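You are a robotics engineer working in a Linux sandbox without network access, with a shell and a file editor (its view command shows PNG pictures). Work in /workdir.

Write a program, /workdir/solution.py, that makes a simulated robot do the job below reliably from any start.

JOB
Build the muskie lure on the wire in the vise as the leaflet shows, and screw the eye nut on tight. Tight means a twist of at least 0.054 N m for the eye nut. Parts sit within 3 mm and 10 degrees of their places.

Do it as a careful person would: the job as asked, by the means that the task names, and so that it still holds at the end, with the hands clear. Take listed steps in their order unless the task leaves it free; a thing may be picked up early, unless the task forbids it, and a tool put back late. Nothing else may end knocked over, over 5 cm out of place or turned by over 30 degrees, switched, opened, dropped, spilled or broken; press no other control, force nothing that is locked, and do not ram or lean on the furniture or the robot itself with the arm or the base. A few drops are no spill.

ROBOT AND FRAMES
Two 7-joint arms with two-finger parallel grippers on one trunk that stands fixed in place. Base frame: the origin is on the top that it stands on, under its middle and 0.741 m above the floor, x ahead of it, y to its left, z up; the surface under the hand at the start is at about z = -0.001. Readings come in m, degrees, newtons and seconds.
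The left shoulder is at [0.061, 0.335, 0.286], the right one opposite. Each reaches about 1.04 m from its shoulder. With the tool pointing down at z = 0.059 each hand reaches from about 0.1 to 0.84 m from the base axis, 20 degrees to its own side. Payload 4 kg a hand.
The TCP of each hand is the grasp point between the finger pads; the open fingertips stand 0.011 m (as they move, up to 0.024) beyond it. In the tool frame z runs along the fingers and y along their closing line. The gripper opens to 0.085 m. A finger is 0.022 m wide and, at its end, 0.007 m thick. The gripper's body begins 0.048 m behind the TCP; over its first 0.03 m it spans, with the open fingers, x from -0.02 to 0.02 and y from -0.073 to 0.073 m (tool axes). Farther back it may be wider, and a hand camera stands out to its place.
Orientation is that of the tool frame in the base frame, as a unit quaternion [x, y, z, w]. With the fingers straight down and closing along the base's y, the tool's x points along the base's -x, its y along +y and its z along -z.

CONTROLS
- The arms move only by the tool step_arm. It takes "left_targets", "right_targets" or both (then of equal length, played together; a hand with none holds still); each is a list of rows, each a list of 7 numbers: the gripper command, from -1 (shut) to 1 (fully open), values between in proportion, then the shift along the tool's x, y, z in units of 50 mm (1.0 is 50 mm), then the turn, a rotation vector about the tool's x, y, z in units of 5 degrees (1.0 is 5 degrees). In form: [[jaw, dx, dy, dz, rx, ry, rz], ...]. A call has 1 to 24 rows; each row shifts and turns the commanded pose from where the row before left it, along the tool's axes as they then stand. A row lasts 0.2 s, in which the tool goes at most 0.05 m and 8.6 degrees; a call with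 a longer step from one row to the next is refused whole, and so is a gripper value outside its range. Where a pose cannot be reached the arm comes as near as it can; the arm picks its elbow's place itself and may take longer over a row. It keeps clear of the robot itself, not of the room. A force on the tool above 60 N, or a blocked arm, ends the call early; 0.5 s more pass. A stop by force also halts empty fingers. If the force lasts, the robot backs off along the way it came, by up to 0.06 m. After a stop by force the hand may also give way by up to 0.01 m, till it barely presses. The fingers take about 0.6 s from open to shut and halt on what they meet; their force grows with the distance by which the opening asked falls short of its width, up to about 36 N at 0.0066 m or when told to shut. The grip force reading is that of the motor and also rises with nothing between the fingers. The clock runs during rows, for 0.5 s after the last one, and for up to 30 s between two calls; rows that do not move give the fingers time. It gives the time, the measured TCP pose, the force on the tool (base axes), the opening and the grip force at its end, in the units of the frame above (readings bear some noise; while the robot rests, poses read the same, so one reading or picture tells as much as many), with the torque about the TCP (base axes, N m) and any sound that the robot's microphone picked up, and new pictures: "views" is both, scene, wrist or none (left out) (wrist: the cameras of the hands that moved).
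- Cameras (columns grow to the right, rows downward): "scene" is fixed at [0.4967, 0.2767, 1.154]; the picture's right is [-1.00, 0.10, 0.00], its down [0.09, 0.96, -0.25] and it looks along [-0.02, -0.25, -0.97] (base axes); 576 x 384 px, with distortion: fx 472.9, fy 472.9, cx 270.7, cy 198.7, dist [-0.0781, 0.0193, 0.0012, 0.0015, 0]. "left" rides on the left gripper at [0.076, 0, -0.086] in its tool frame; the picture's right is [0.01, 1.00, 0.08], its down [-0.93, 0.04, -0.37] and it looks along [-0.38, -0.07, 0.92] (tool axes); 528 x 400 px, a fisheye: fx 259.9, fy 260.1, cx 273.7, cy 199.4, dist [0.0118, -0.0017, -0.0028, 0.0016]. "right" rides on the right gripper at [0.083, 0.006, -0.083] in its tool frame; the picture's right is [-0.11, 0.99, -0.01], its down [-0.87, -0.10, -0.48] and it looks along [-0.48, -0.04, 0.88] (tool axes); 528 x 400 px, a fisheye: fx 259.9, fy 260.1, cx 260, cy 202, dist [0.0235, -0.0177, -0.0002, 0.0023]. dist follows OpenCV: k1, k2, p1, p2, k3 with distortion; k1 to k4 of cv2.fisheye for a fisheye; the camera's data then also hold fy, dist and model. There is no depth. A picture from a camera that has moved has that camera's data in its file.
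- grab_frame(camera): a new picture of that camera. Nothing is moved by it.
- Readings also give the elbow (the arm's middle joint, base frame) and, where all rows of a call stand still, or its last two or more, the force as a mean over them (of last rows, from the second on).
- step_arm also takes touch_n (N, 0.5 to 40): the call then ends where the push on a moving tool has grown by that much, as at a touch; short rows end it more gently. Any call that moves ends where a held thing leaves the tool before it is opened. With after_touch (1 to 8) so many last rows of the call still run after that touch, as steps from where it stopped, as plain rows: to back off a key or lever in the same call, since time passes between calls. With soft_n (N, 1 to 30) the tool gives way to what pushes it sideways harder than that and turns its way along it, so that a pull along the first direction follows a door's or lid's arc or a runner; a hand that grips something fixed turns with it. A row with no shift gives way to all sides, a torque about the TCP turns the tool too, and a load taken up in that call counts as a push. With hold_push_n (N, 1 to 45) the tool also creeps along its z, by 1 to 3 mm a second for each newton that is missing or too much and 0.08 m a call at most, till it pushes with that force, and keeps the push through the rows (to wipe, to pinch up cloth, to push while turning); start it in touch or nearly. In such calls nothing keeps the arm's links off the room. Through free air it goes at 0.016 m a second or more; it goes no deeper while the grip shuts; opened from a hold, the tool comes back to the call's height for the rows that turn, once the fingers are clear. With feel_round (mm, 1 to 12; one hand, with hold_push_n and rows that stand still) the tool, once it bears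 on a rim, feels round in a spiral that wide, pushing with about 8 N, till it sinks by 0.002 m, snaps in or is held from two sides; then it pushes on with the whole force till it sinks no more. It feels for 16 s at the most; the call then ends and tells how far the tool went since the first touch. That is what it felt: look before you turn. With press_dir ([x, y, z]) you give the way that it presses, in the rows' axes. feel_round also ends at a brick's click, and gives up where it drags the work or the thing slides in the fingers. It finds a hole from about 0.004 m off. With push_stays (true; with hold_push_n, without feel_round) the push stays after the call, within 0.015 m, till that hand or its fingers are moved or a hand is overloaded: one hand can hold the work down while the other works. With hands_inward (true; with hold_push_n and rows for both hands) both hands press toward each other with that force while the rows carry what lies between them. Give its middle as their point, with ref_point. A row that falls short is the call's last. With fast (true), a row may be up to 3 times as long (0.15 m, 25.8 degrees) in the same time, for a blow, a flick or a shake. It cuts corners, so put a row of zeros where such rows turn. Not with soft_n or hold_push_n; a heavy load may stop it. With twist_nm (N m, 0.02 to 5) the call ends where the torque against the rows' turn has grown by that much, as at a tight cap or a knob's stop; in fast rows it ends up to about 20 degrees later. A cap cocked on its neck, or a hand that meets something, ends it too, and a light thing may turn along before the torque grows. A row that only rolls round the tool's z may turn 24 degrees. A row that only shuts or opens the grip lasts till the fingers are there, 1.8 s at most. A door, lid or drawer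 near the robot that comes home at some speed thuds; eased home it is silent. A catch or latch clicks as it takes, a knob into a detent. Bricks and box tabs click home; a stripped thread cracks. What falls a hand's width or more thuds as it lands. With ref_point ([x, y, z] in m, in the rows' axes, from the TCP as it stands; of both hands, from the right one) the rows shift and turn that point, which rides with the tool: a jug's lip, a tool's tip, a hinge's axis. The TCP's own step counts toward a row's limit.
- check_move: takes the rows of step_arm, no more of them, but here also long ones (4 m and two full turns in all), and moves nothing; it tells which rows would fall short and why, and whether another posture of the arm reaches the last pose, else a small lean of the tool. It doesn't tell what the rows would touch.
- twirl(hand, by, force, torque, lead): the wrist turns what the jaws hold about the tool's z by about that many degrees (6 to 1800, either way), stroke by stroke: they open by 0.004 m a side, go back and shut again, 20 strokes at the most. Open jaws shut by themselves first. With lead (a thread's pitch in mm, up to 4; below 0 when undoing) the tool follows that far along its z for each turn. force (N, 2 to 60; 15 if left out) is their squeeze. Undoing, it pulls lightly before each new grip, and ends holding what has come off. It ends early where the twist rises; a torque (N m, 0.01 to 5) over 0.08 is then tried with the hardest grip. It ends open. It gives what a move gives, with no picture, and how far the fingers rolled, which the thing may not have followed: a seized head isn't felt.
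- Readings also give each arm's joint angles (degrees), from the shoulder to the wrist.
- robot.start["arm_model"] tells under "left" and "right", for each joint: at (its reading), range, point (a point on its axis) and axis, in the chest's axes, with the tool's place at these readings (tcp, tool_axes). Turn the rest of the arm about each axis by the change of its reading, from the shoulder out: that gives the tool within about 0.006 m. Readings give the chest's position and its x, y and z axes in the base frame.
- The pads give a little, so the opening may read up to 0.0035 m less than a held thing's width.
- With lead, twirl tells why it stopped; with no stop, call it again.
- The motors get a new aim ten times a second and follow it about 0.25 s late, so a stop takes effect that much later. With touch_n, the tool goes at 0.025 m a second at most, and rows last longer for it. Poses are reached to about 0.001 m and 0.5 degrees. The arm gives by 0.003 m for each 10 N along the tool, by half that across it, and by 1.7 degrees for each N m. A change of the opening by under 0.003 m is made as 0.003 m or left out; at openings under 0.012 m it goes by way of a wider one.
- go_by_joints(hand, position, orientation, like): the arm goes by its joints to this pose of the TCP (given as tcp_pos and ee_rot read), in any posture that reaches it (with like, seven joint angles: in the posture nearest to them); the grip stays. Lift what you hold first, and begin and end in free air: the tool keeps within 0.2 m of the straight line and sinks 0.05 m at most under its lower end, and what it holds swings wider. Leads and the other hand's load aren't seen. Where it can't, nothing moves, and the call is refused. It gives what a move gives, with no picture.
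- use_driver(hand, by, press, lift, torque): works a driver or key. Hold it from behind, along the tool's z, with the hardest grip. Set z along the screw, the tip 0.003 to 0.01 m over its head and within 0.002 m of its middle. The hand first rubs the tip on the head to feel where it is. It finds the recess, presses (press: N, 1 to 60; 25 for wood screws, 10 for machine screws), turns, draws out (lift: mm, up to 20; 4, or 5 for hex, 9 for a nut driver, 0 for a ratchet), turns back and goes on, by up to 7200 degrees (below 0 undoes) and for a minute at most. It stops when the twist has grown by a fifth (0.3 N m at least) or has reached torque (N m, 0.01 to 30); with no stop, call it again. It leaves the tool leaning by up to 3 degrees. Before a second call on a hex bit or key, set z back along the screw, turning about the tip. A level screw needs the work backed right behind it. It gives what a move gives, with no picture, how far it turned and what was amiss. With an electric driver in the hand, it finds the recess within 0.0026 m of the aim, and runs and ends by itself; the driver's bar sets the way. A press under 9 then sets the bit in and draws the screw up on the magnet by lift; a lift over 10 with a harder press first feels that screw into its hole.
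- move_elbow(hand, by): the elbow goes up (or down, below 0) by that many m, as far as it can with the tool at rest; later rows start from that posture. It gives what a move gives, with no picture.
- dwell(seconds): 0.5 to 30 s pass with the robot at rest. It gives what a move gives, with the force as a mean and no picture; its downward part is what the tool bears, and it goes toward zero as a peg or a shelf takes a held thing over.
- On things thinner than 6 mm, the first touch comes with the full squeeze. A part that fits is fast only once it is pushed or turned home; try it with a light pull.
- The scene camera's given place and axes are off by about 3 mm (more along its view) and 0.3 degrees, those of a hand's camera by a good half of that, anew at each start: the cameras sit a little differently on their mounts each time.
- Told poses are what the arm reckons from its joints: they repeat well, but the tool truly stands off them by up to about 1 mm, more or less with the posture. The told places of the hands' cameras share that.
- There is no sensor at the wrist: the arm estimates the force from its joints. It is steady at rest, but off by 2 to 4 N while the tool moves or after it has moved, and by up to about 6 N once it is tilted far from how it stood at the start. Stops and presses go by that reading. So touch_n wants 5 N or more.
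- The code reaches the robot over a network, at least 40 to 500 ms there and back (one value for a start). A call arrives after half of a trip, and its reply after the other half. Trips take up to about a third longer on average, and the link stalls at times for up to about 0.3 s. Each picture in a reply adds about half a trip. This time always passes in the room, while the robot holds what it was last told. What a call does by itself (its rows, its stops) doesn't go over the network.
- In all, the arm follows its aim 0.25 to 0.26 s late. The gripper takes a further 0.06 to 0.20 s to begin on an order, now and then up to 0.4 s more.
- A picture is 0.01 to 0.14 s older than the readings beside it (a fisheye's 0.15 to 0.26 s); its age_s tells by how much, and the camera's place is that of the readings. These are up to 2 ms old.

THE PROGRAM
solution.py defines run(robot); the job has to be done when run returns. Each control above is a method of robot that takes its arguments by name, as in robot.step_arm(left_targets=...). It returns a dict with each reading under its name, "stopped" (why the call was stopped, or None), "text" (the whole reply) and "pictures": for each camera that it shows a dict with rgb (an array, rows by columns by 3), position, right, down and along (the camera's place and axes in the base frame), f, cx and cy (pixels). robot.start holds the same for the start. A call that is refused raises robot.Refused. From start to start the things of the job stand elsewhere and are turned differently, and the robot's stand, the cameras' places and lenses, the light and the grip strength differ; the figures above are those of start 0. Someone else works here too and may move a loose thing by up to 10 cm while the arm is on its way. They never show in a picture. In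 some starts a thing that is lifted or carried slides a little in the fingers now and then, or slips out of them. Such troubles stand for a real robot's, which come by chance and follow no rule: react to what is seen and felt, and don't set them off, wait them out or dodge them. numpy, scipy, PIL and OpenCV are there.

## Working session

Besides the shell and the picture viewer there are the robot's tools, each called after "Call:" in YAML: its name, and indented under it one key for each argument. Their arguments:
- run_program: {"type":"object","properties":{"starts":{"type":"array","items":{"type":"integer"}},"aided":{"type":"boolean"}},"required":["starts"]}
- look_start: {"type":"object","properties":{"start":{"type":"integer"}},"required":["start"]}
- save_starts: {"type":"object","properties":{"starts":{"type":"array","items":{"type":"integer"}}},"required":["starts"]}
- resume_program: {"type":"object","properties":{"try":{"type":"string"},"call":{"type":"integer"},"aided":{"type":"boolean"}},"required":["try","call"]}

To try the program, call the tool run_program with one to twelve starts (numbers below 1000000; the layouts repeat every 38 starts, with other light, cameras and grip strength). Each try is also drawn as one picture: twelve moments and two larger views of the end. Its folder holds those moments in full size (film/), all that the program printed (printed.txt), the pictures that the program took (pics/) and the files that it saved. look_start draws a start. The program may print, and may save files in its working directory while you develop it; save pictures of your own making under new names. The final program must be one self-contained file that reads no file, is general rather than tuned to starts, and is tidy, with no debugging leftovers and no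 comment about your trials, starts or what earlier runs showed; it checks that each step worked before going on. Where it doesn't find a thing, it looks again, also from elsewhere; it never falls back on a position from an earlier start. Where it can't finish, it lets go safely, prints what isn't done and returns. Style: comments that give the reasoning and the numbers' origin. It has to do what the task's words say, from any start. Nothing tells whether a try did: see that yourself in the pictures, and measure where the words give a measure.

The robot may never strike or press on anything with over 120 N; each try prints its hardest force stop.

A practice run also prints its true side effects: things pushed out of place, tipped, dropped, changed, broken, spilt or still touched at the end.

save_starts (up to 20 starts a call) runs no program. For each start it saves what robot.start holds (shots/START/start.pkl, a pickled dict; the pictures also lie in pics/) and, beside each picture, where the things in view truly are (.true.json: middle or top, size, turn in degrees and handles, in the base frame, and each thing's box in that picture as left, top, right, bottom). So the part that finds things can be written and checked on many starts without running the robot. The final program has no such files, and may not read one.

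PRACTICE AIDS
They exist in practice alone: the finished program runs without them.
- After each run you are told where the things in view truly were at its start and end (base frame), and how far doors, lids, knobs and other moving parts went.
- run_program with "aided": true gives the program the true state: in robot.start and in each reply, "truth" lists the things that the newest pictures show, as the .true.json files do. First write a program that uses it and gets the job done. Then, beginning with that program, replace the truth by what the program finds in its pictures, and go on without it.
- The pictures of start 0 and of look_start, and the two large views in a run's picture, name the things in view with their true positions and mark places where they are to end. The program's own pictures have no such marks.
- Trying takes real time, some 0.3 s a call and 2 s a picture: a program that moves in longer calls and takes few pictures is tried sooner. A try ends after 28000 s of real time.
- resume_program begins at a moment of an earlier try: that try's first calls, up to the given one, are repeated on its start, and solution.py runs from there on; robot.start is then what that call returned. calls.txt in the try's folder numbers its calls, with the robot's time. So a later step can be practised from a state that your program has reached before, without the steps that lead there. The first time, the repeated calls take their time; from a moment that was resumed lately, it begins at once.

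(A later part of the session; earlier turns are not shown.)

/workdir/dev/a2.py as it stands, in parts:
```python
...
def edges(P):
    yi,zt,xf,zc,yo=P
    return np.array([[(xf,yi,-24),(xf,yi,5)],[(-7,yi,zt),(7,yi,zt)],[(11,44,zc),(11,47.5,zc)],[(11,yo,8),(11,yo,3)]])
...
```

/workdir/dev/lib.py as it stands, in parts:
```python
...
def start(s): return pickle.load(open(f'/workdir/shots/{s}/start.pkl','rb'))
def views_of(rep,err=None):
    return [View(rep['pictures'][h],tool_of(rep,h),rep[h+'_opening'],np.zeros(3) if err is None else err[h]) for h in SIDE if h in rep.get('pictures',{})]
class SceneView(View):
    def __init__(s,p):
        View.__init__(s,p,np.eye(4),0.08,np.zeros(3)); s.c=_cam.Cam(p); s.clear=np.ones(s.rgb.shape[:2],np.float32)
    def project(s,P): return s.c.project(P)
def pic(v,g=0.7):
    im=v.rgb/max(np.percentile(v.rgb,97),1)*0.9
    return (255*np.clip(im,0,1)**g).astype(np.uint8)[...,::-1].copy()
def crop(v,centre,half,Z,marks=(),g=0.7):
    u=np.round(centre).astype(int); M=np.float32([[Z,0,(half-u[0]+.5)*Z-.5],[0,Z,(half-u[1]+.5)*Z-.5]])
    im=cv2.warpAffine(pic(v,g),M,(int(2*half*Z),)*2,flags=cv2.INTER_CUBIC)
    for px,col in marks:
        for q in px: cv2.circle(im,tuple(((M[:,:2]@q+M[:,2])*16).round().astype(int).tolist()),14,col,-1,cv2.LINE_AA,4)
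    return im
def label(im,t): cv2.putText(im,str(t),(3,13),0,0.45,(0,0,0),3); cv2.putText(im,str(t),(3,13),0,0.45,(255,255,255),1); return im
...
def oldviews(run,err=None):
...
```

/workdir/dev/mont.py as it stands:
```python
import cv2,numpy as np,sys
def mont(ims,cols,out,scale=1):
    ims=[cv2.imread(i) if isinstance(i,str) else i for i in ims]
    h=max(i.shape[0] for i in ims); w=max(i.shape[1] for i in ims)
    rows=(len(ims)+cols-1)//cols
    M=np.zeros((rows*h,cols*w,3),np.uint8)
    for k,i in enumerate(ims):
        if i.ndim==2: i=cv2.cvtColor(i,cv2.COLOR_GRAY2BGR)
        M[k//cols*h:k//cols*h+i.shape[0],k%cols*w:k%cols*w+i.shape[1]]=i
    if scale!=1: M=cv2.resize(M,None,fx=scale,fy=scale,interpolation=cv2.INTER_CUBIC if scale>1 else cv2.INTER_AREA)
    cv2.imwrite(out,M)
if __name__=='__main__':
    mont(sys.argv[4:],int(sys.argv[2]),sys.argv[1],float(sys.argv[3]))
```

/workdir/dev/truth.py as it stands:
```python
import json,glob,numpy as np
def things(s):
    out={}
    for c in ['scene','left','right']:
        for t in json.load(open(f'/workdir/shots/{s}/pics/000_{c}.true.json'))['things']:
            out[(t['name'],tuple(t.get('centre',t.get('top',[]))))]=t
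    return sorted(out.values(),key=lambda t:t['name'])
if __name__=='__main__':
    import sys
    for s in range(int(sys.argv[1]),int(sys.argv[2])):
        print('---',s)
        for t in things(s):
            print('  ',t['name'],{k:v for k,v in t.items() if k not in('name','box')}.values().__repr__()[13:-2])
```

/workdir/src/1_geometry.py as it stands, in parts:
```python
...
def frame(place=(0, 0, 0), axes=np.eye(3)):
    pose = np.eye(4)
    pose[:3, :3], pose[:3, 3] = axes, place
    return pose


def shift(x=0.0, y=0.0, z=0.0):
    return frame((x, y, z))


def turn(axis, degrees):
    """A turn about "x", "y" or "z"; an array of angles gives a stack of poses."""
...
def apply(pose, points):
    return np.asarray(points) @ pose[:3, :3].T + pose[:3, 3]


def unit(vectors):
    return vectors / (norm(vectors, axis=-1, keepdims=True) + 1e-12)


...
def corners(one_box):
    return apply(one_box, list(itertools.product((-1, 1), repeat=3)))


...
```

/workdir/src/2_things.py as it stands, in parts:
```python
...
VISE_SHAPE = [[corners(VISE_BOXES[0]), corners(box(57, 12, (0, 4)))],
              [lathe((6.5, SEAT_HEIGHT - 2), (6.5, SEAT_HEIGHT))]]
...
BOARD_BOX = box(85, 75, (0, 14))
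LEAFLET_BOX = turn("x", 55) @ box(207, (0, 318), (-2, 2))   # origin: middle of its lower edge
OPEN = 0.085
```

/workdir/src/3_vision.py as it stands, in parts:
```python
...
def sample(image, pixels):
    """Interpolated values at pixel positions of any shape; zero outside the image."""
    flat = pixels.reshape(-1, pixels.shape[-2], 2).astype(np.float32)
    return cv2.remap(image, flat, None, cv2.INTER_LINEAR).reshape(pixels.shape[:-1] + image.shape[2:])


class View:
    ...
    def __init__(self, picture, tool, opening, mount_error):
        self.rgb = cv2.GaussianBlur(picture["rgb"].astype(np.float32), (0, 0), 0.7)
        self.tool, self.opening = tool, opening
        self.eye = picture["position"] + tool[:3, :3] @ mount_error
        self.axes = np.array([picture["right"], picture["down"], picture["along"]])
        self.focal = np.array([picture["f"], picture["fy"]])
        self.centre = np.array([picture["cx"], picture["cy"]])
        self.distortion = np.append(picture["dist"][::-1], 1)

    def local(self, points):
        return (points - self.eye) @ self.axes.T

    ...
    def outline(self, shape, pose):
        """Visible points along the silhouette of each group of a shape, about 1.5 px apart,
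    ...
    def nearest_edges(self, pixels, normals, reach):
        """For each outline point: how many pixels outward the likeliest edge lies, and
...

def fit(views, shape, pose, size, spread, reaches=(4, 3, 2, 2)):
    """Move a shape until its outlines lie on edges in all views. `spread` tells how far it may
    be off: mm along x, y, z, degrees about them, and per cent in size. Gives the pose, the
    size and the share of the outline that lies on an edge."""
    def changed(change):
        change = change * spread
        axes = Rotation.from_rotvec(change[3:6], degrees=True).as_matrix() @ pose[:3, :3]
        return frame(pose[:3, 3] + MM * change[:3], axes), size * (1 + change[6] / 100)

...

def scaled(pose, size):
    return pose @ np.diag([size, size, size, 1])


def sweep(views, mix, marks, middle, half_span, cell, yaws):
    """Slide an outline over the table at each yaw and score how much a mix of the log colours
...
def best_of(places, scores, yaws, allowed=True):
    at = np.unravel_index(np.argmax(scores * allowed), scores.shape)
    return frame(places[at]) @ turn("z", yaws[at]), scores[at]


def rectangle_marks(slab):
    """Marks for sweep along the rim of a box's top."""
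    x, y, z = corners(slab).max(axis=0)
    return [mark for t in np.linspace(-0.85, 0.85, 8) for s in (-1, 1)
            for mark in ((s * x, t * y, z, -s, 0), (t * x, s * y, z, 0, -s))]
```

```bash
cd /workdir/dev && cat > a3.py <<'E'
from lib import *
for err in({'left':np.zeros(3),'right':np.zeros(3)},{'left':np.array([.82,2.55,3.16])*MM,'right':np.array([1.17,1.0,3.63])*MM}):
    V=[v for v in oldviews('004',err) if v.hand=='left'][1:5]
    V3=oldviews('003',err)
    T=shift(0.2952,0.1085,-0.003)@turn('z',76); t=time.time()
    T1,s,sh=fit(V,VISE_SHAPE,T,1.0,np.array([3,3,3,0,0,3,4]))
    print('vise',T1[:3,3]*1e3,s,sh,time.time()-t)
    for v in V+[V3[2],V3[3],V3[4],V3[14]]:
        T2,_,sh=fit([v],VISE_SHAPE,T1,s,np.array([3,3,0,0,0,0,0])); print('   ',v.hand,(T2-T1)[:3,3]*1e3,sh)
    T2,s2,sh=fit(V,WIRE_SHAPE,T1,1.02,np.array([3,3,3,0,0,0,0])); print('wire',T2[:3,3]*1e3,'tip',T2[2,3]*1e3+209*s2,sh)
    T3,s2,sh=fit(V,WIRE_SHAPE,T2,1.02,np.array([3,3,3,1,1,0,0])); print('wire free',T3[:3,3]*1e3,'tip',apply(T3,[0,0,.209*s2])*1e3,sh)
ims=[]
for v in V:
    p,px,n=v.outline(VISE_SHAPE,scaled(T1,s)); ims.append(crop(v,px.mean(0),55,4,[(px,(0,0,255)),(px+3*n,(0,255,0))]))
for v in V:
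    p,px,n=v.outline(WIRE_SHAPE,scaled(T2,s2)); ims.append(crop(v,px.mean(0),44,5,[(px[::3],(0,0,255))]))
mont(ims,4,'../view/a.png')
E
python a3.py
```

```text
vise [295.5701 108.9108  -4.8556] 0.9749006143250651 0.4317190058379962 0.035013437271118164
    left [ 3.142  -1.0249  0.    ] 0.46672614771977977
    left [ 0.2365 -1.0858  0.    ] 0.5286471013357281
    left [-0.5297  0.4521  0.    ] 0.47832766971674584
    left [-0.7107  0.5772  0.    ] 0.4378090398591492
    left [1.8748 0.7502 0.    ] 0.44699029793947254
    left [-0.3861 -0.3712  0.    ] 0.5631044158405583
    left [-4.3778 -0.5238  0.    ] 0.6549238561889359
    right [ 0.3722 -1.8963  0.    ] 0.6073801554273713
wire [295.5565 108.0982  -3.4111] tip 209.76889009614723 0.31504195950552377
wire free [293.862  112.2511  -3.3613] tip [295.5984 107.7656 209.7645] 0.3377488613310399
vise [295.6069 108.7711  -8.166 ] 1.0377858577205878 0.6486258260293611 0.033921241760253906
    left [-0.0573 -1.2797  0.    ] 0.7412392944597013
    left [ 1.1152 -0.1292  0.    ] 0.7386787745406892
    left [-0.1118  0.8252  0.    ] 0.717721988223868
    left [-1.1537  0.0248  0.    ] 0.7166049900916122
    left [ 0.6585 -1.6646  0.    ] 0.7334132493465063
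    left [ 0.3407 -0.8923  0.    ] 0.7147264124057113
    left [-0.1566 -1.3657  0.    ] 0.29901327741189615
    right [2.2153 0.5838 0.    ] 0.7451371354804742
wire [295.6958 108.7199  -6.483 ] tip 206.6970472048927 0.5916926904562129
wire free [296.5032 108.5257  -6.8135] tip [295.5227 108.7101 206.3642] 0.5965175620032437
```

View /workdir/view/a.png

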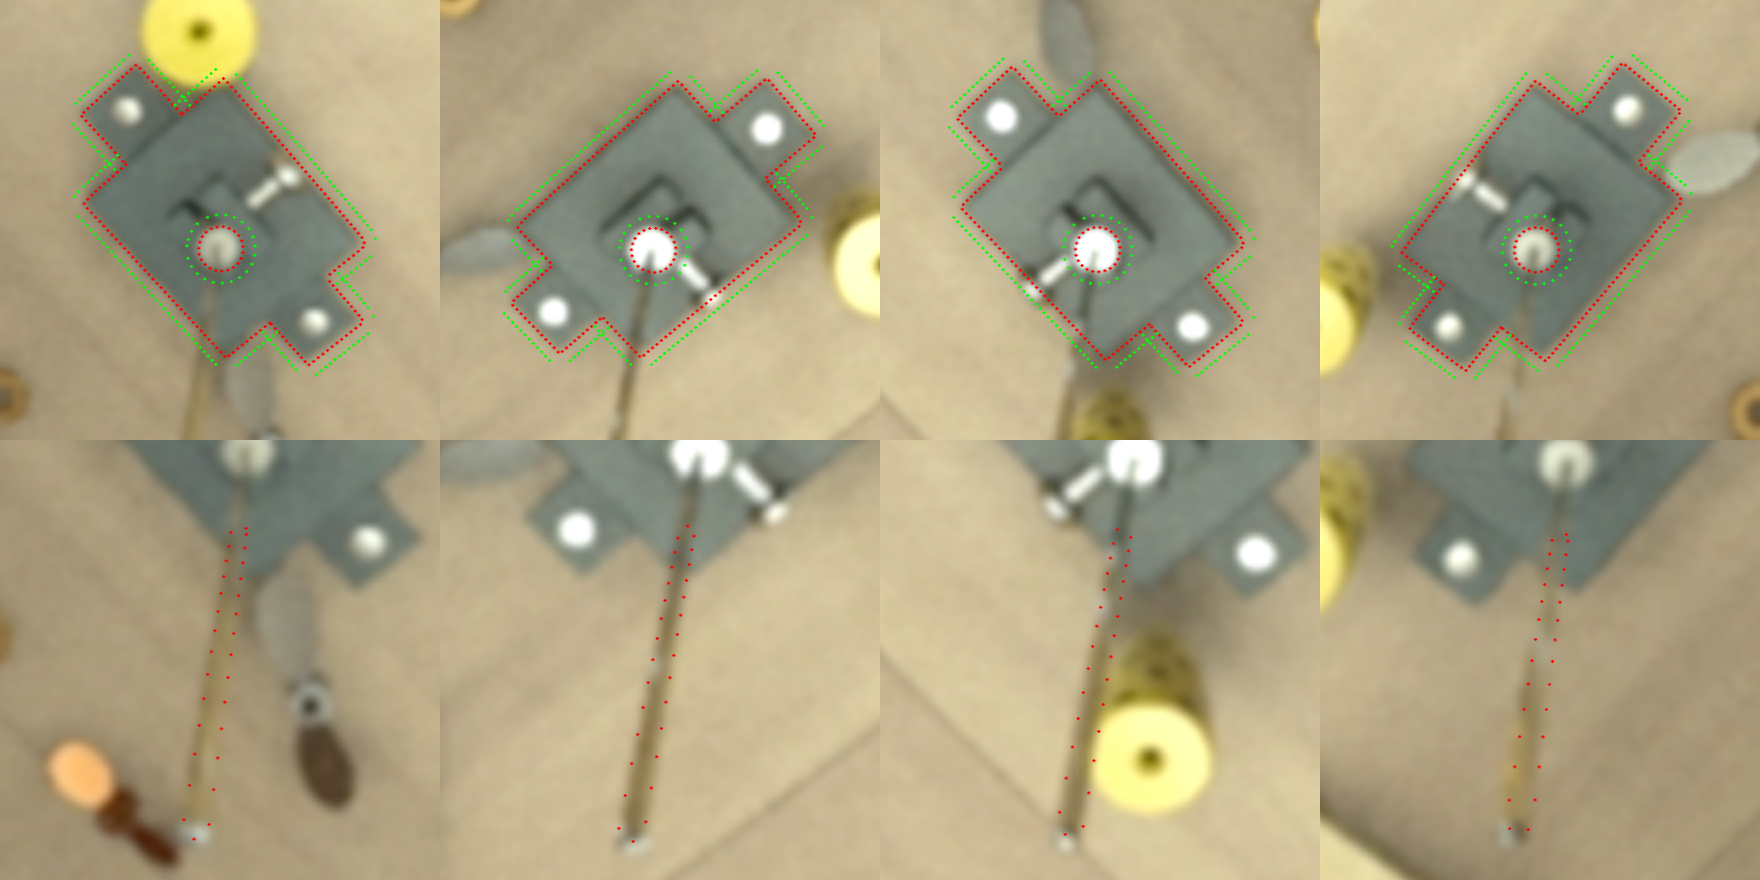

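```bash
cd /workdir/src && python - <<'E'
s=open('3_vision.py').read()
a=s.index('def fit(');b=s.index('def scaled(')
s=s[:a]+'''def fit_outlines(sights_at, spread, reaches=(4, 3, 2, 2)):
    """Find the values for which the outlines of `sights_at(values)`, a list of (view, shape,
    pose), lie on edges. `spread` tells how far each value may be from 0, `reaches` how many
    pixels each round searches. Also gives the share of the outlines that found an edge."""
    change, share, unknowns = np.zeros(len(spread)), 0.0, np.eye(len(spread))
    for reach in reaches:
        nudged = [sights_at((change + unknown / 100) * spread) for unknown in unknowns]
        rows = []
        for i, (view, shape, pose) in enumerate(sights_at(change * spread)):
            points, pixels, normals = view.outline(shape, pose)
            if len(points):
                own = apply(inv(pose), points)
                moves = view.project(np.array([apply(sights[i][2], own) for sights in nudged])) - pixels
                rows.append(np.column_stack([*(100 * (moves * normals).sum(axis=-1)),
                                             *view.nearest_edges(pixels, normals, reach)]))
        if not rows:
            return change * spread, 0.0
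        rows = np.vstack(rows)
        slopes, offsets, distinct = rows[:, :-2], rows[:, -2], rows[:, -1]
        step = np.zeros(len(spread))
        for tolerance in (reach, reach / 2, reach / 3, reach / 3):   # edges of other things drop out
            weights = distinct / (1 + ((offsets - slopes @ step) / tolerance) ** 2) ** 2
            weights /= 4   # neighbouring points share their errors, so four count as one
            step = np.linalg.solve(slopes.T * weights @ slopes + unknowns,
                                   slopes.T @ (weights * offsets) - change)
        change += step
        share = np.mean(distinct * np.exp(-(offsets - slopes @ step) ** 2 / 2))
    return change * spread, share


def moved(pose, by):
    """A pose shifted by by[:3] mm and turned on the spot by by[3:6] degrees, in base axes."""
    axes = Rotation.from_rotvec(by[3:6], degrees=True).as_matrix() @ pose[:3, :3]
    return frame(pose[:3, 3] + MM * np.asarray(by[:3]), axes)


def fit_pose(views, shape, pose, size, spread, reaches=(4, 3, 2, 2)):
    """Fit one thing; `spread` holds the six values of `moved` and per cent of size."""
    def sights_at(by):
        return [(view, shape, scaled(moved(pose, by), size * (1 + by[6] / 100))) for view in views]

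    by, share = fit_outlines(sights_at, spread, reaches)
    return moved(pose, by), size * (1 + by[6] / 100), share


'''+s[b:]
s=s.replace('''        self.eye = picture["position"] + tool[:3, :3] @ mount_error
        self.axes = np.array([picture["right"], picture["down"], picture["along"]])
''','''        self.told = frame(picture["position"], np.transpose([picture[k] for k in ("right", "down", "along")]))
        self.correct(mount_error)
''').replace('''    def local(self, points):
''','''    def correct(self, mount_error):
        """Put the camera where it truly sits; `mount_error` is a small move in the tool frame."""
        camera = self.tool @ mount_error @ inv(self.tool) @ self.told
        self.eye, self.axes = camera[:3, 3], camera[:3, :3].T

    def local(self, points):
''')
open('3_vision.py','w').write(s)
s=open('../dev/lib.py').read().replace('np.zeros(3)','np.eye(4)')
open('../dev/lib.py','w').write(s)
E
cd ../dev; cat > a3.py <<'E'
from lib import *
err={'left':frame(np.array([.82,2.55,3.16])*MM),'right':frame(np.array([1.17,1.0,3.63])*MM)}
V=[v for r in('003','004') for v in oldviews(r,err) if v.hand=='left' and v.opening>0.08]
print(len(V))
B=[shift(*t['centre'][:2],-0.003)@turn('z',t['yaw']) for t in things(9) if t['name']=='peg board']
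T=shift(0.2952,0.1085,-0.003)@turn('z',76)
BS=[[corners(BOARD_BOX)]]
def at(x):
    out=[]
    E=inv(moved(np.eye(4),x[:6])); s=1.02*(1+x[7]/100)
    for k,(P,S) in enumerate([(T,VISE_SHAPE),(B[0],BS),(B[1],BS)]):
        y=x[8+3*k:]; M=scaled(moved(P,[y[0],y[1],x[6],0,0,y[2]]),s)
        out+=[(v,S,v.tool@E@inv(v.tool)@M) for v in V]
    return out
for d in(0,0.3,3):
    t=time.time(); x,sh=fit_outlines(at,np.array([d,d,d,.3,.3,.3,3,3]+[3,3,2]*3),(4,3,2,2,2)); print(x,sh,time.time()-t)
E
python a3.py; python truth.py 9 10
```

```text
13
[-0.     -0.     -0.     -0.1457 -0.1386 -0.0489 -0.2569 -1.0082  0.1916  0.2369  0.6654  0.1254  0.4154 -0.0034  1.2424  0.6117 -0.0644] 0.7019651825793719 0.28018736839294434
[-0.2812  0.1194  0.0007 -0.1331 -0.0967 -0.024  -0.2014 -1.0397  0.1424  0.2302  0.6731 -0.0703  0.4624 -0.0298  1.2205  0.6274 -0.0817] 0.7039413881363079 0.22802138328552246
[-0.8644  0.3655  0.0542 -0.1067 -0.0083 -0.0201 -0.0979 -1.111   0.0846  0.2139  0.7161 -0.2013  0.6176 -0.0162  1.0575  0.5488 -0.0924] 0.7046869603597512 0.22757911682128906
--- 9
   brass bead [0.156, 0.162, 0.003], [0.015, 0.015, 0.011], 47.0, 0, [-0.003, 0.008]
   brass bead [0.266, -0.087, 0.017], [0.015, 0.015, 0.011], -162.0, 0, [0.011, 0.022]
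   eye nut [0.398, 0.077, 0.002], [0.022, 0.014, 0.032], -159.0, 103, [-0.008, 0.013]
   green bead [0.379, -0.12, 0.018], [0.017, 0.017, 0.014], 14.0, 0, [0.011, 0.025]
   large steel propeller [0.353, 0.17, 0.003], [0.078, 0.018, 0.012], -130.0, 0, [-0.003, 0.009]
   lure head [0.375, 0.401, 0.027], [0.031, 0.031, 0.031], -64.0, 0, [0.011, 0.042]
   lure leaflet [0.538, -0.208, 0.128], [0.414, 0.19, 0.261], -103.0, 0, [-0.003, 0.258]
   peg board [0.308, -0.126, 0.018], [0.173, 0.153, 0.043], -104.0, 0, [-0.003, 0.04]
   peg board [0.336, 0.345, 0.008], [0.173, 0.153, 0.022], -57.0, 0, [-0.003, 0.019]
   small copper propeller [0.419, 0.147, 0.003], [0.053, 0.014, 0.012], -103.0, 0, [-0.003, 0.009]
   spotted lure body [0.244, 0.067, 0.033], [0.031, 0.031, 0.071], 135.0, 0, [-0.003, 0.068]
```

```bash
cd /workdir/src && cat > 4_bench.py <<'E'
# ---------------------------------------------------------------- finding the fixed things

# Edges of an open pad that stand out against the room, in tool millimetres: the far side, the
# tip and its near corner. They are the pad's 22 x 7 mm, less its rounding.
PAD_EDGES = np.array([[(-10, 42.6, -24), (-10, 42.6, 5)], [(-6, 42.6, 11.2), (7, 42.6, 11.2)],
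                      [(11, 44, 9), (11, 47.5, 9)], [(11, 49.6, 8), (11, 49.6, 3)]])


def mount_shift(views):
    """How far a camera sits from its told place, from where it sees its own open fingers."""
    view = views[0]
    points, normals = [], []
    for side, edge in itertools.product((1, -1), PAD_EDGES):
        points.append(np.linspace(*(MM * edge * (1, side, 1)), 8))
        pixels = view.project(apply(view.tool, points[-1]))
        normals += [side * unit(pixels[-1] - pixels[0])[::-1] * (1, -1)] * 8
    points, normals = np.vstack(points), np.array(normals)
    still = np.median([each.rgb for each in views], axis=0)   # the room blurs away, the fingers stay
    axes = np.diag([1, 1, 2]) @ view.axes @ view.tool[:3, :3]   # the error is larger along the view
    best = np.zeros(3)
    for step, count, width in ((0.7, 10, 1.5), (0.25, 6, 1), (0.07, 5, 1)):
        tries = best + MM * step * (np.indices([2 * count + 1] * 3).reshape(3, -1).T - count) @ axes
        pixels = view.project(apply(view.tool, points - tries[:, None]))
        contrast = sample(still, pixels + width * normals) - sample(still, pixels - width * normals)
        best = tries[np.sqrt(norm(contrast, axis=-1)).mean(axis=1).argmax()]
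    return frame(best)


class Bench:
    """Where the vise, the peg boards, the leaflet and the wall stand, from views from above."""

    def __init__(self, views):
        self.size = 1.0
        self.find_vise(views)
        self.find_boards(views)
        self.find_leaflet(views)
        self.find_wall(views)

    def find_vise(self, views):
        """Its grey-blue foot has much less red than the wood, as have the arms' own feet."""
        marks = [(sx * x, sy * y, z, sx * nx, sy * ny) for sx in (-1, 1) for sy in (-1, 1)
                 for x, y, z, nx, ny in [(0.007, 0.03, 0.006, 0, -1), (0.018, 0.03, 0.006, 0, -1),
                                         (0.029, 0.03, 0.006, 0, -1), (0.035, 0.022, 0.006, -1, 0),
                                         (0.047, 0.012, 0.006, 0, -1), (0.057, 0.005, 0.006, -1, 0)]]
        places, scores, yaws = sweep(views, (-2, 0, 1), marks, (0.5, 0, -0.005), 0.55, 0.004, range(0, 180, 6))
        feet = np.array([(0, 0, 0), *SHOULDER.values()])
        off_robot = norm((places[:, :, None] - feet)[..., :2], axis=-1).min(axis=-1) > 0.1
        self.vise, self.score = best_of(places, scores, yaws, off_robot)
        self.vise, _, self.share = fit_pose(views, VISE_SHAPE, self.vise, 1.0, (4, 4, 5, 0, 0, 4, 5))

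    def find_boards(self, views):
        """They are paler and yellower than the table and lie on either side of the vise."""
        places, scores, yaws = sweep(views, (0, 2.5, -1.5), rectangle_marks(BOARD_BOX),
                                     self.vise[:3, 3], 0.36, 0.005, range(0, 180, 4))
        away = places - self.vise[:3, 3]
        beside = norm(away, axis=-1) > 0.12
        first, _ = best_of(places, scores, yaws, beside)
        second, self.bscore = best_of(places, scores, yaws, beside & (away @ (first - self.vise)[:3, 3] < 0))
        fits = [max((fit_pose(views, BOARD_SHAPE, board @ turn("z", yaw), 1.0, (5, 5, 0, 0, 0, 4, 4), (6, 4, 2))
                     for yaw in (0, 90)), key=lambda found: found[2]) for board in (first, second)]
        self.boards, sizes, self.bshare = zip(*fits)
        self.size = np.mean(sizes)

    def find_leaflet(self, views):
        """A white card, so bluer than all round it, that leans back from the vise."""
        width, depth, height = corners(LEAFLET_BOX).max(axis=0)
        marks = [(t * width, k * depth, k * height, 0, 1 - 2 * k) for t in np.linspace(-0.9, 0.9, 9) for k in (0, 1)]
        marks += 2 * [(s * width, k * depth, k * height, -s, 0) for s in (-1, 1) for k in (0.15, 0.5, 0.85)]
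        places, scores, yaws = sweep(views, (-1, 0, 2), marks, self.vise[:3, 3], 0.6, 0.01, range(0, 360, 4))
        away = places - self.vise[:3, 3]
        behind = away[..., 1] * np.cos(np.radians(yaws)) - away[..., 0] * np.sin(np.radians(yaws)) > 0
        rough, self.lscore = best_of(places, scores, yaws, behind)
        pose, size, self.lshare = max((fit_pose(views, LEAFLET_SHAPE, rough, size, (15, 15, 0, 0, 0, 4, 4), (12, 8, 4, 2))
                             for size in (0.95, 1.0, 1.05)), key=lambda found: found[2])
        self.leaflet = scaled(pose, size)

    def find_wall(self, views):
        """The table meets the darker wall in a long line behind the leaflet."""
        back = np.degrees(np.arctan2(self.leaflet[1, 1], self.leaflet[0, 1]))
        marks = [(0, y, 0, -1, 0) for y in np.linspace(-0.7, 0.7, 60)]
        places, scores, yaws = sweep(views, (0, 1, 0), marks, apply(self.leaflet, (0, 0.32, 0)), 0.16, 0.008,
                                     back + np.arange(-25, 26))
        own = apply(inv(self.leaflet), places)
        self.wall, self.wscore = best_of(places, scores, yaws, (own[..., 1] > 0.19) & (abs(own[..., 0]) < 0.02))


E
python - <<'E'
s=open('2_things.py').read()
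s=s.replace('OPEN = 0.085\n','BOARD_SHAPE, LEAFLET_SHAPE = [[corners(BOARD_BOX)]], [[corners(LEAFLET_BOX)]]\nOPEN = 0.085\n')
open('2_things.py','w').write(s)
E
cd ../dev; cat >> lib.py <<'E'
def yaw_of(T): return np.degrees(np.arctan2(T[1,0],T[0,0]))
def draw_bench(v,b):
    im=pic(v)
    for S,T in [(VISE_SHAPE,scaled(b.vise,b.size))]+[(BOARD_SHAPE,scaled(x,b.size)) for x in b.boards]+[(LEAFLET_SHAPE,b.leaflet)]:
        for q in v.outline(S,T)[1]: cv2.circle(im,tuple(q.round().astype(int).tolist()),1,(0,0,255),-1)
    for q in v.project(apply(b.wall,[(0,y,0) for y in np.linspace(-.7,.7,100)])):
        if abs(q).max()<1e4: cv2.circle(im,tuple(q.round().astype(int).tolist()),2,(0,255,0),-1)
    return im
E
cat > a4.py <<'E'
from lib import *
from multiprocessing import Pool
cv2.setNumThreads(1)
def one(s):
    st=start(s)
    if s in(0,3,6,15): V=oldviews(f'014_start{s}')
    else: V=views_of(st)+[SceneView(st['pictures']['scene'])]
    t=time.time(); b=Bench(V); T=things(s)
    lf=[x for x in T if x['name']=='lure leaflet']
    print(s,b.vise[:3,3],'yaw %.0f sc %.2f sh %.2f | size %.3f bs %.2f'%(yaw_of(b.vise),b.score,b.share,b.size,b.bscore),np.round(b.bshare,2),'| %.2f %.2f w %.2f'%(b.lscore,b.lshare,b.wscore),lf and ((b.leaflet@LEAFLET_BOX)[:3,3]-lf[0]['centre']).round(3),'%.1fs'%(time.time()-t),flush=True)
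    return b,label(draw_bench(SceneView(st['pictures']['scene']),b),s)
R=Pool(2).map(one,range(38),1)
pickle.dump([r[0].__dict__ for r in R],open('benches.pkl','wb'))
mont([r[1] for r in R],7,'../view/a.png',0.48)
E
OMP_NUM_THREADS=1 OPENBLAS_NUM_THREADS=1 python a4.py | sort -n
```

```text
0 [ 0.5159 -0.1132 -0.0065] yaw 147 sc 0.42 sh 0.69 | size 1.017 bs 0.44 [0.75 0.75] | 0.53 0.54 w 0.38 [ 0.021  0.001 -0.016] 1.0s
1 [ 0.2587  0.1598 -0.0064] yaw 99 sc 0.50 sh 0.63 | size 0.989 bs 0.49 [0.65 0.67] | 0.39 0.49 w 0.14 [-0.008  0.015 -0.009] 0.5s
2 [ 0.2732 -0.0158 -0.0073] yaw 89 sc 0.50 sh 0.80 | size 1.034 bs 0.29 [0.79 0.76] | 0.34 0.55 w 0.18 [-0.016  0.016 -0.015] 0.5s
3 [ 0.4254 -0.1056 -0.0086] yaw 174 sc 0.53 sh 0.62 | size 0.915 bs 0.49 [0.75 0.81] | 0.46 0.46 w 0.24 [] 1.0s
4 [ 0.2888 -0.1842 -0.0033] yaw 167 sc 0.45 sh 0.56 | size 0.925 bs 0.36 [0.65 0.63] | 0.44 0.54 w 0.13 [-0.015 -0.012 -0.011] 0.5s
5 [0.3765 0.0381 0.0019] yaw 32 sc 0.47 sh 0.62 | size 1.033 bs 0.30 [0.57 0.65] | 0.35 0.48 w 0.15 [ 0.004 -0.002  0.   ] 0.5s
6 [ 0.6251  0.0147 -0.0095] yaw 171 sc 0.59 sh 0.74 | size 1.014 bs 0.30 [0.82 0.7 ] | 0.48 0.52 w 0.22 [ 0.003 -0.001  0.001] 1.0s
7 [ 0.2446 -0.0223 -0.003 ] yaw 101 sc 0.47 sh 0.63 | size 1.020 bs 0.48 [0.79 0.67] | 0.35 0.51 w 0.23 [-0.015  0.003 -0.008] 0.5s
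8 [ 0.2818 -0.0807 -0.0021] yaw 120 sc 0.53 sh 0.73 | size 0.999 bs 0.27 [0.61 0.48] | 0.31 0.65 w 0.23 [] 0.4s
9 [ 0.2997  0.1041 -0.0018] yaw 72 sc 0.42 sh 0.44 | size 1.015 bs 0.45 [0.6  0.53] | 0.33 0.41 w 0.14 [ 0.001 -0.01   0.003] 0.5s
10 [ 0.3872 -0.2161 -0.011 ] yaw 146 sc 0.49 sh 0.63 | size 0.943 bs 0.33 [0.63 0.58] | 0.33 0.47 w 0.35 [] 0.5s
11 [ 0.674   0.1087 -0.0136] yaw 177 sc 0.37 sh 0.62 | size 0.987 bs 0.33 [0.69 0.68] | 0.47 0.51 w 0.14 [ 0.003 -0.001 -0.005] 0.4s
12 [ 0.2705  0.0453 -0.0069] yaw 97 sc 0.49 sh 0.61 | size 0.963 bs 0.49 [0.63 0.68] | 0.37 0.50 w 0.17 [-0.007 -0.003 -0.007] 0.5s
13 [ 0.366  -0.0554 -0.0041] yaw 0 sc 0.49 sh 0.78 | size 0.919 bs 0.27 [0.72 0.56] | 0.29 0.75 w 0.18 [-0.001 -0.004  0.003] 0.4s
14 [ 0.3885 -0.0144 -0.0047] yaw 12 sc 0.49 sh 0.75 | size 0.956 bs 0.49 [0.7  0.58] | 0.47 0.55 w 0.15 [] 0.5s
15 [0.6384 0.1993 0.0006] yaw 15 sc 0.49 sh 0.64 | size 0.968 bs 0.56 [0.69 0.63] | 0.41 0.39 w 0.27 [-0.002  0.003  0.002] 0.9s
16 [ 0.4434 -0.0535 -0.0052] yaw 2 sc 0.51 sh 0.80 | size 0.912 bs 0.39 [0.71 0.75] | 0.37 0.54 w 0.31 [] 0.4s
17 [ 0.2045  0.0902 -0.0067] yaw 54 sc 0.40 sh 0.59 | size 1.032 bs 0.44 [0.67 0.69] | 0.36 0.44 w 0.15 [ 0.012  0.017 -0.015] 0.5s
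18 [ 0.3526 -0.0064 -0.004 ] yaw 9 sc 0.47 sh 0.63 | size 0.957 bs 0.16 [0.59 0.47] | 0.42 0.48 w 0.27 [] 0.5s
19 [ 0.1462 -0.0473 -0.0061] yaw 99 sc 0.37 sh 0.80 | size 1.023 bs 0.31 [0.75 0.96] | 0.47 0.49 w 0.20 [-0.002 -0.022 -0.011] 0.4s
20 [ 0.2854  0.1334 -0.0086] yaw 46 sc 0.46 sh 0.58 | size 1.010 bs 0.39 [0.71 0.52] | 0.37 0.65 w 0.21 [-0.004 -0.024 -0.015] 0.4s
21 [ 0.2401  0.1277 -0.008 ] yaw 92 sc 0.36 sh 0.58 | size 0.977 bs 0.47 [0.54 0.65] | 0.30 0.37 w 0.20 [-0.002 -0.007  0.002] 0.4s
22 [0.3736 0.0374 0.0009] yaw 37 sc 0.47 sh 0.57 | size 1.008 bs 0.31 [0.63 0.48] | 0.41 0.56 w 0.26 [ 0.003 -0.001  0.007] 0.4s
23 [ 0.6096  0.1591 -0.0073] yaw 10 sc 0.46 sh 0.71 | size 0.922 bs 0.39 [0.7  0.73] | 0.33 0.51 w 0.20 [ 0.    -0.001  0.   ] 0.4s
24 [ 0.2146 -0.1399 -0.0092] yaw 135 sc 0.42 sh 0.77 | size 0.980 bs 0.22 [0.65 0.49] | 0.27 0.73 w 0.28 [] 0.4s
25 [ 0.2475 -0.0635 -0.0053] yaw 80 sc 0.44 sh 0.48 | size 1.051 bs 0.36 [0.62 0.61] | 0.47 0.44 w 0.20 [-0.005 -0.    -0.006] 0.5s
26 [ 0.2294  0.0291 -0.009 ] yaw 87 sc 0.35 sh 0.68 | size 0.961 bs 0.41 [0.61 0.64] | 0.36 0.47 w 0.15 [-0.001 -0.008 -0.016] 0.4s
27 [ 0.3963 -0.0287  0.001 ] yaw 12 sc 0.40 sh 0.53 | size 0.940 bs 0.29 [0.39 0.49] | 0.32 0.46 w 0.13 [0.004 0.008 0.007] 0.5s
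28 [ 0.545   0.1437 -0.0033] yaw 11 sc 0.50 sh 0.81 | size 1.015 bs 0.39 [0.72 0.77] | 0.37 0.46 w 0.12 [-0.01   0.013 -0.005] 0.5s
29 [ 0.2357  0.0644 -0.0044] yaw 83 sc 0.51 sh 0.63 | size 1.028 bs 0.39 [0.6  0.63] | 0.31 0.65 w 0.10 [-0.003 -0.002  0.001] 0.4s
30 [ 0.6157  0.0555 -0.008 ] yaw -1 sc 0.50 sh 0.65 | size 0.960 bs 0.47 [0.73 0.74] | 0.36 0.52 w 0.14 [ 0.026  0.002 -0.02 ] 0.5s
31 [ 0.5237 -0.0445 -0.0035] yaw 2 sc 0.53 sh 0.70 | size 0.955 bs 0.32 [0.65 0.59] | 0.42 0.62 w 0.23 [] 0.4s
32 [ 0.2842  0.0833 -0.0069] yaw 82 sc 0.51 sh 0.65 | size 0.988 bs 0.35 [0.58 0.66] | 0.35 0.46 w 0.14 [ 0.001 -0.002 -0.003] 0.4s
33 [ 0.6146 -0.1598 -0.0031] yaw 170 sc 0.50 sh 0.77 | size 1.000 bs 0.45 [0.77 0.66] | 0.33 0.59 w 0.21 [] 0.4s
34 [ 0.4174 -0.1044 -0.0145] yaw 175 sc 0.50 sh 0.79 | size 1.051 bs 0.28 [0.71 0.62] | 0.31 0.60 w 0.20 [] 0.5s
35 [ 0.6414 -0.0429 -0.0074] yaw 161 sc 0.41 sh 0.46 | size 0.957 bs 0.37 [0.54 0.62] | 0.32 0.54 w 0.11 [ 0.002 -0.007  0.004] 0.4s
36 [ 0.2148  0.1516 -0.0032] yaw 83 sc 0.55 sh 0.81 | size 0.947 bs 0.39 [0.67 0.63] | 0.34 0.50 w 0.22 [-0.001  0.002  0.003] 0.5s
37 [ 0.6043  0.0894 -0.0078] yaw 1 sc 0.54 sh 0.81 | size 1.046 bs 0.39 [0.76 0.79] | 0.26 0.62 w 0.13 [ 0.002 -0.003 -0.001] 0.4s
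```

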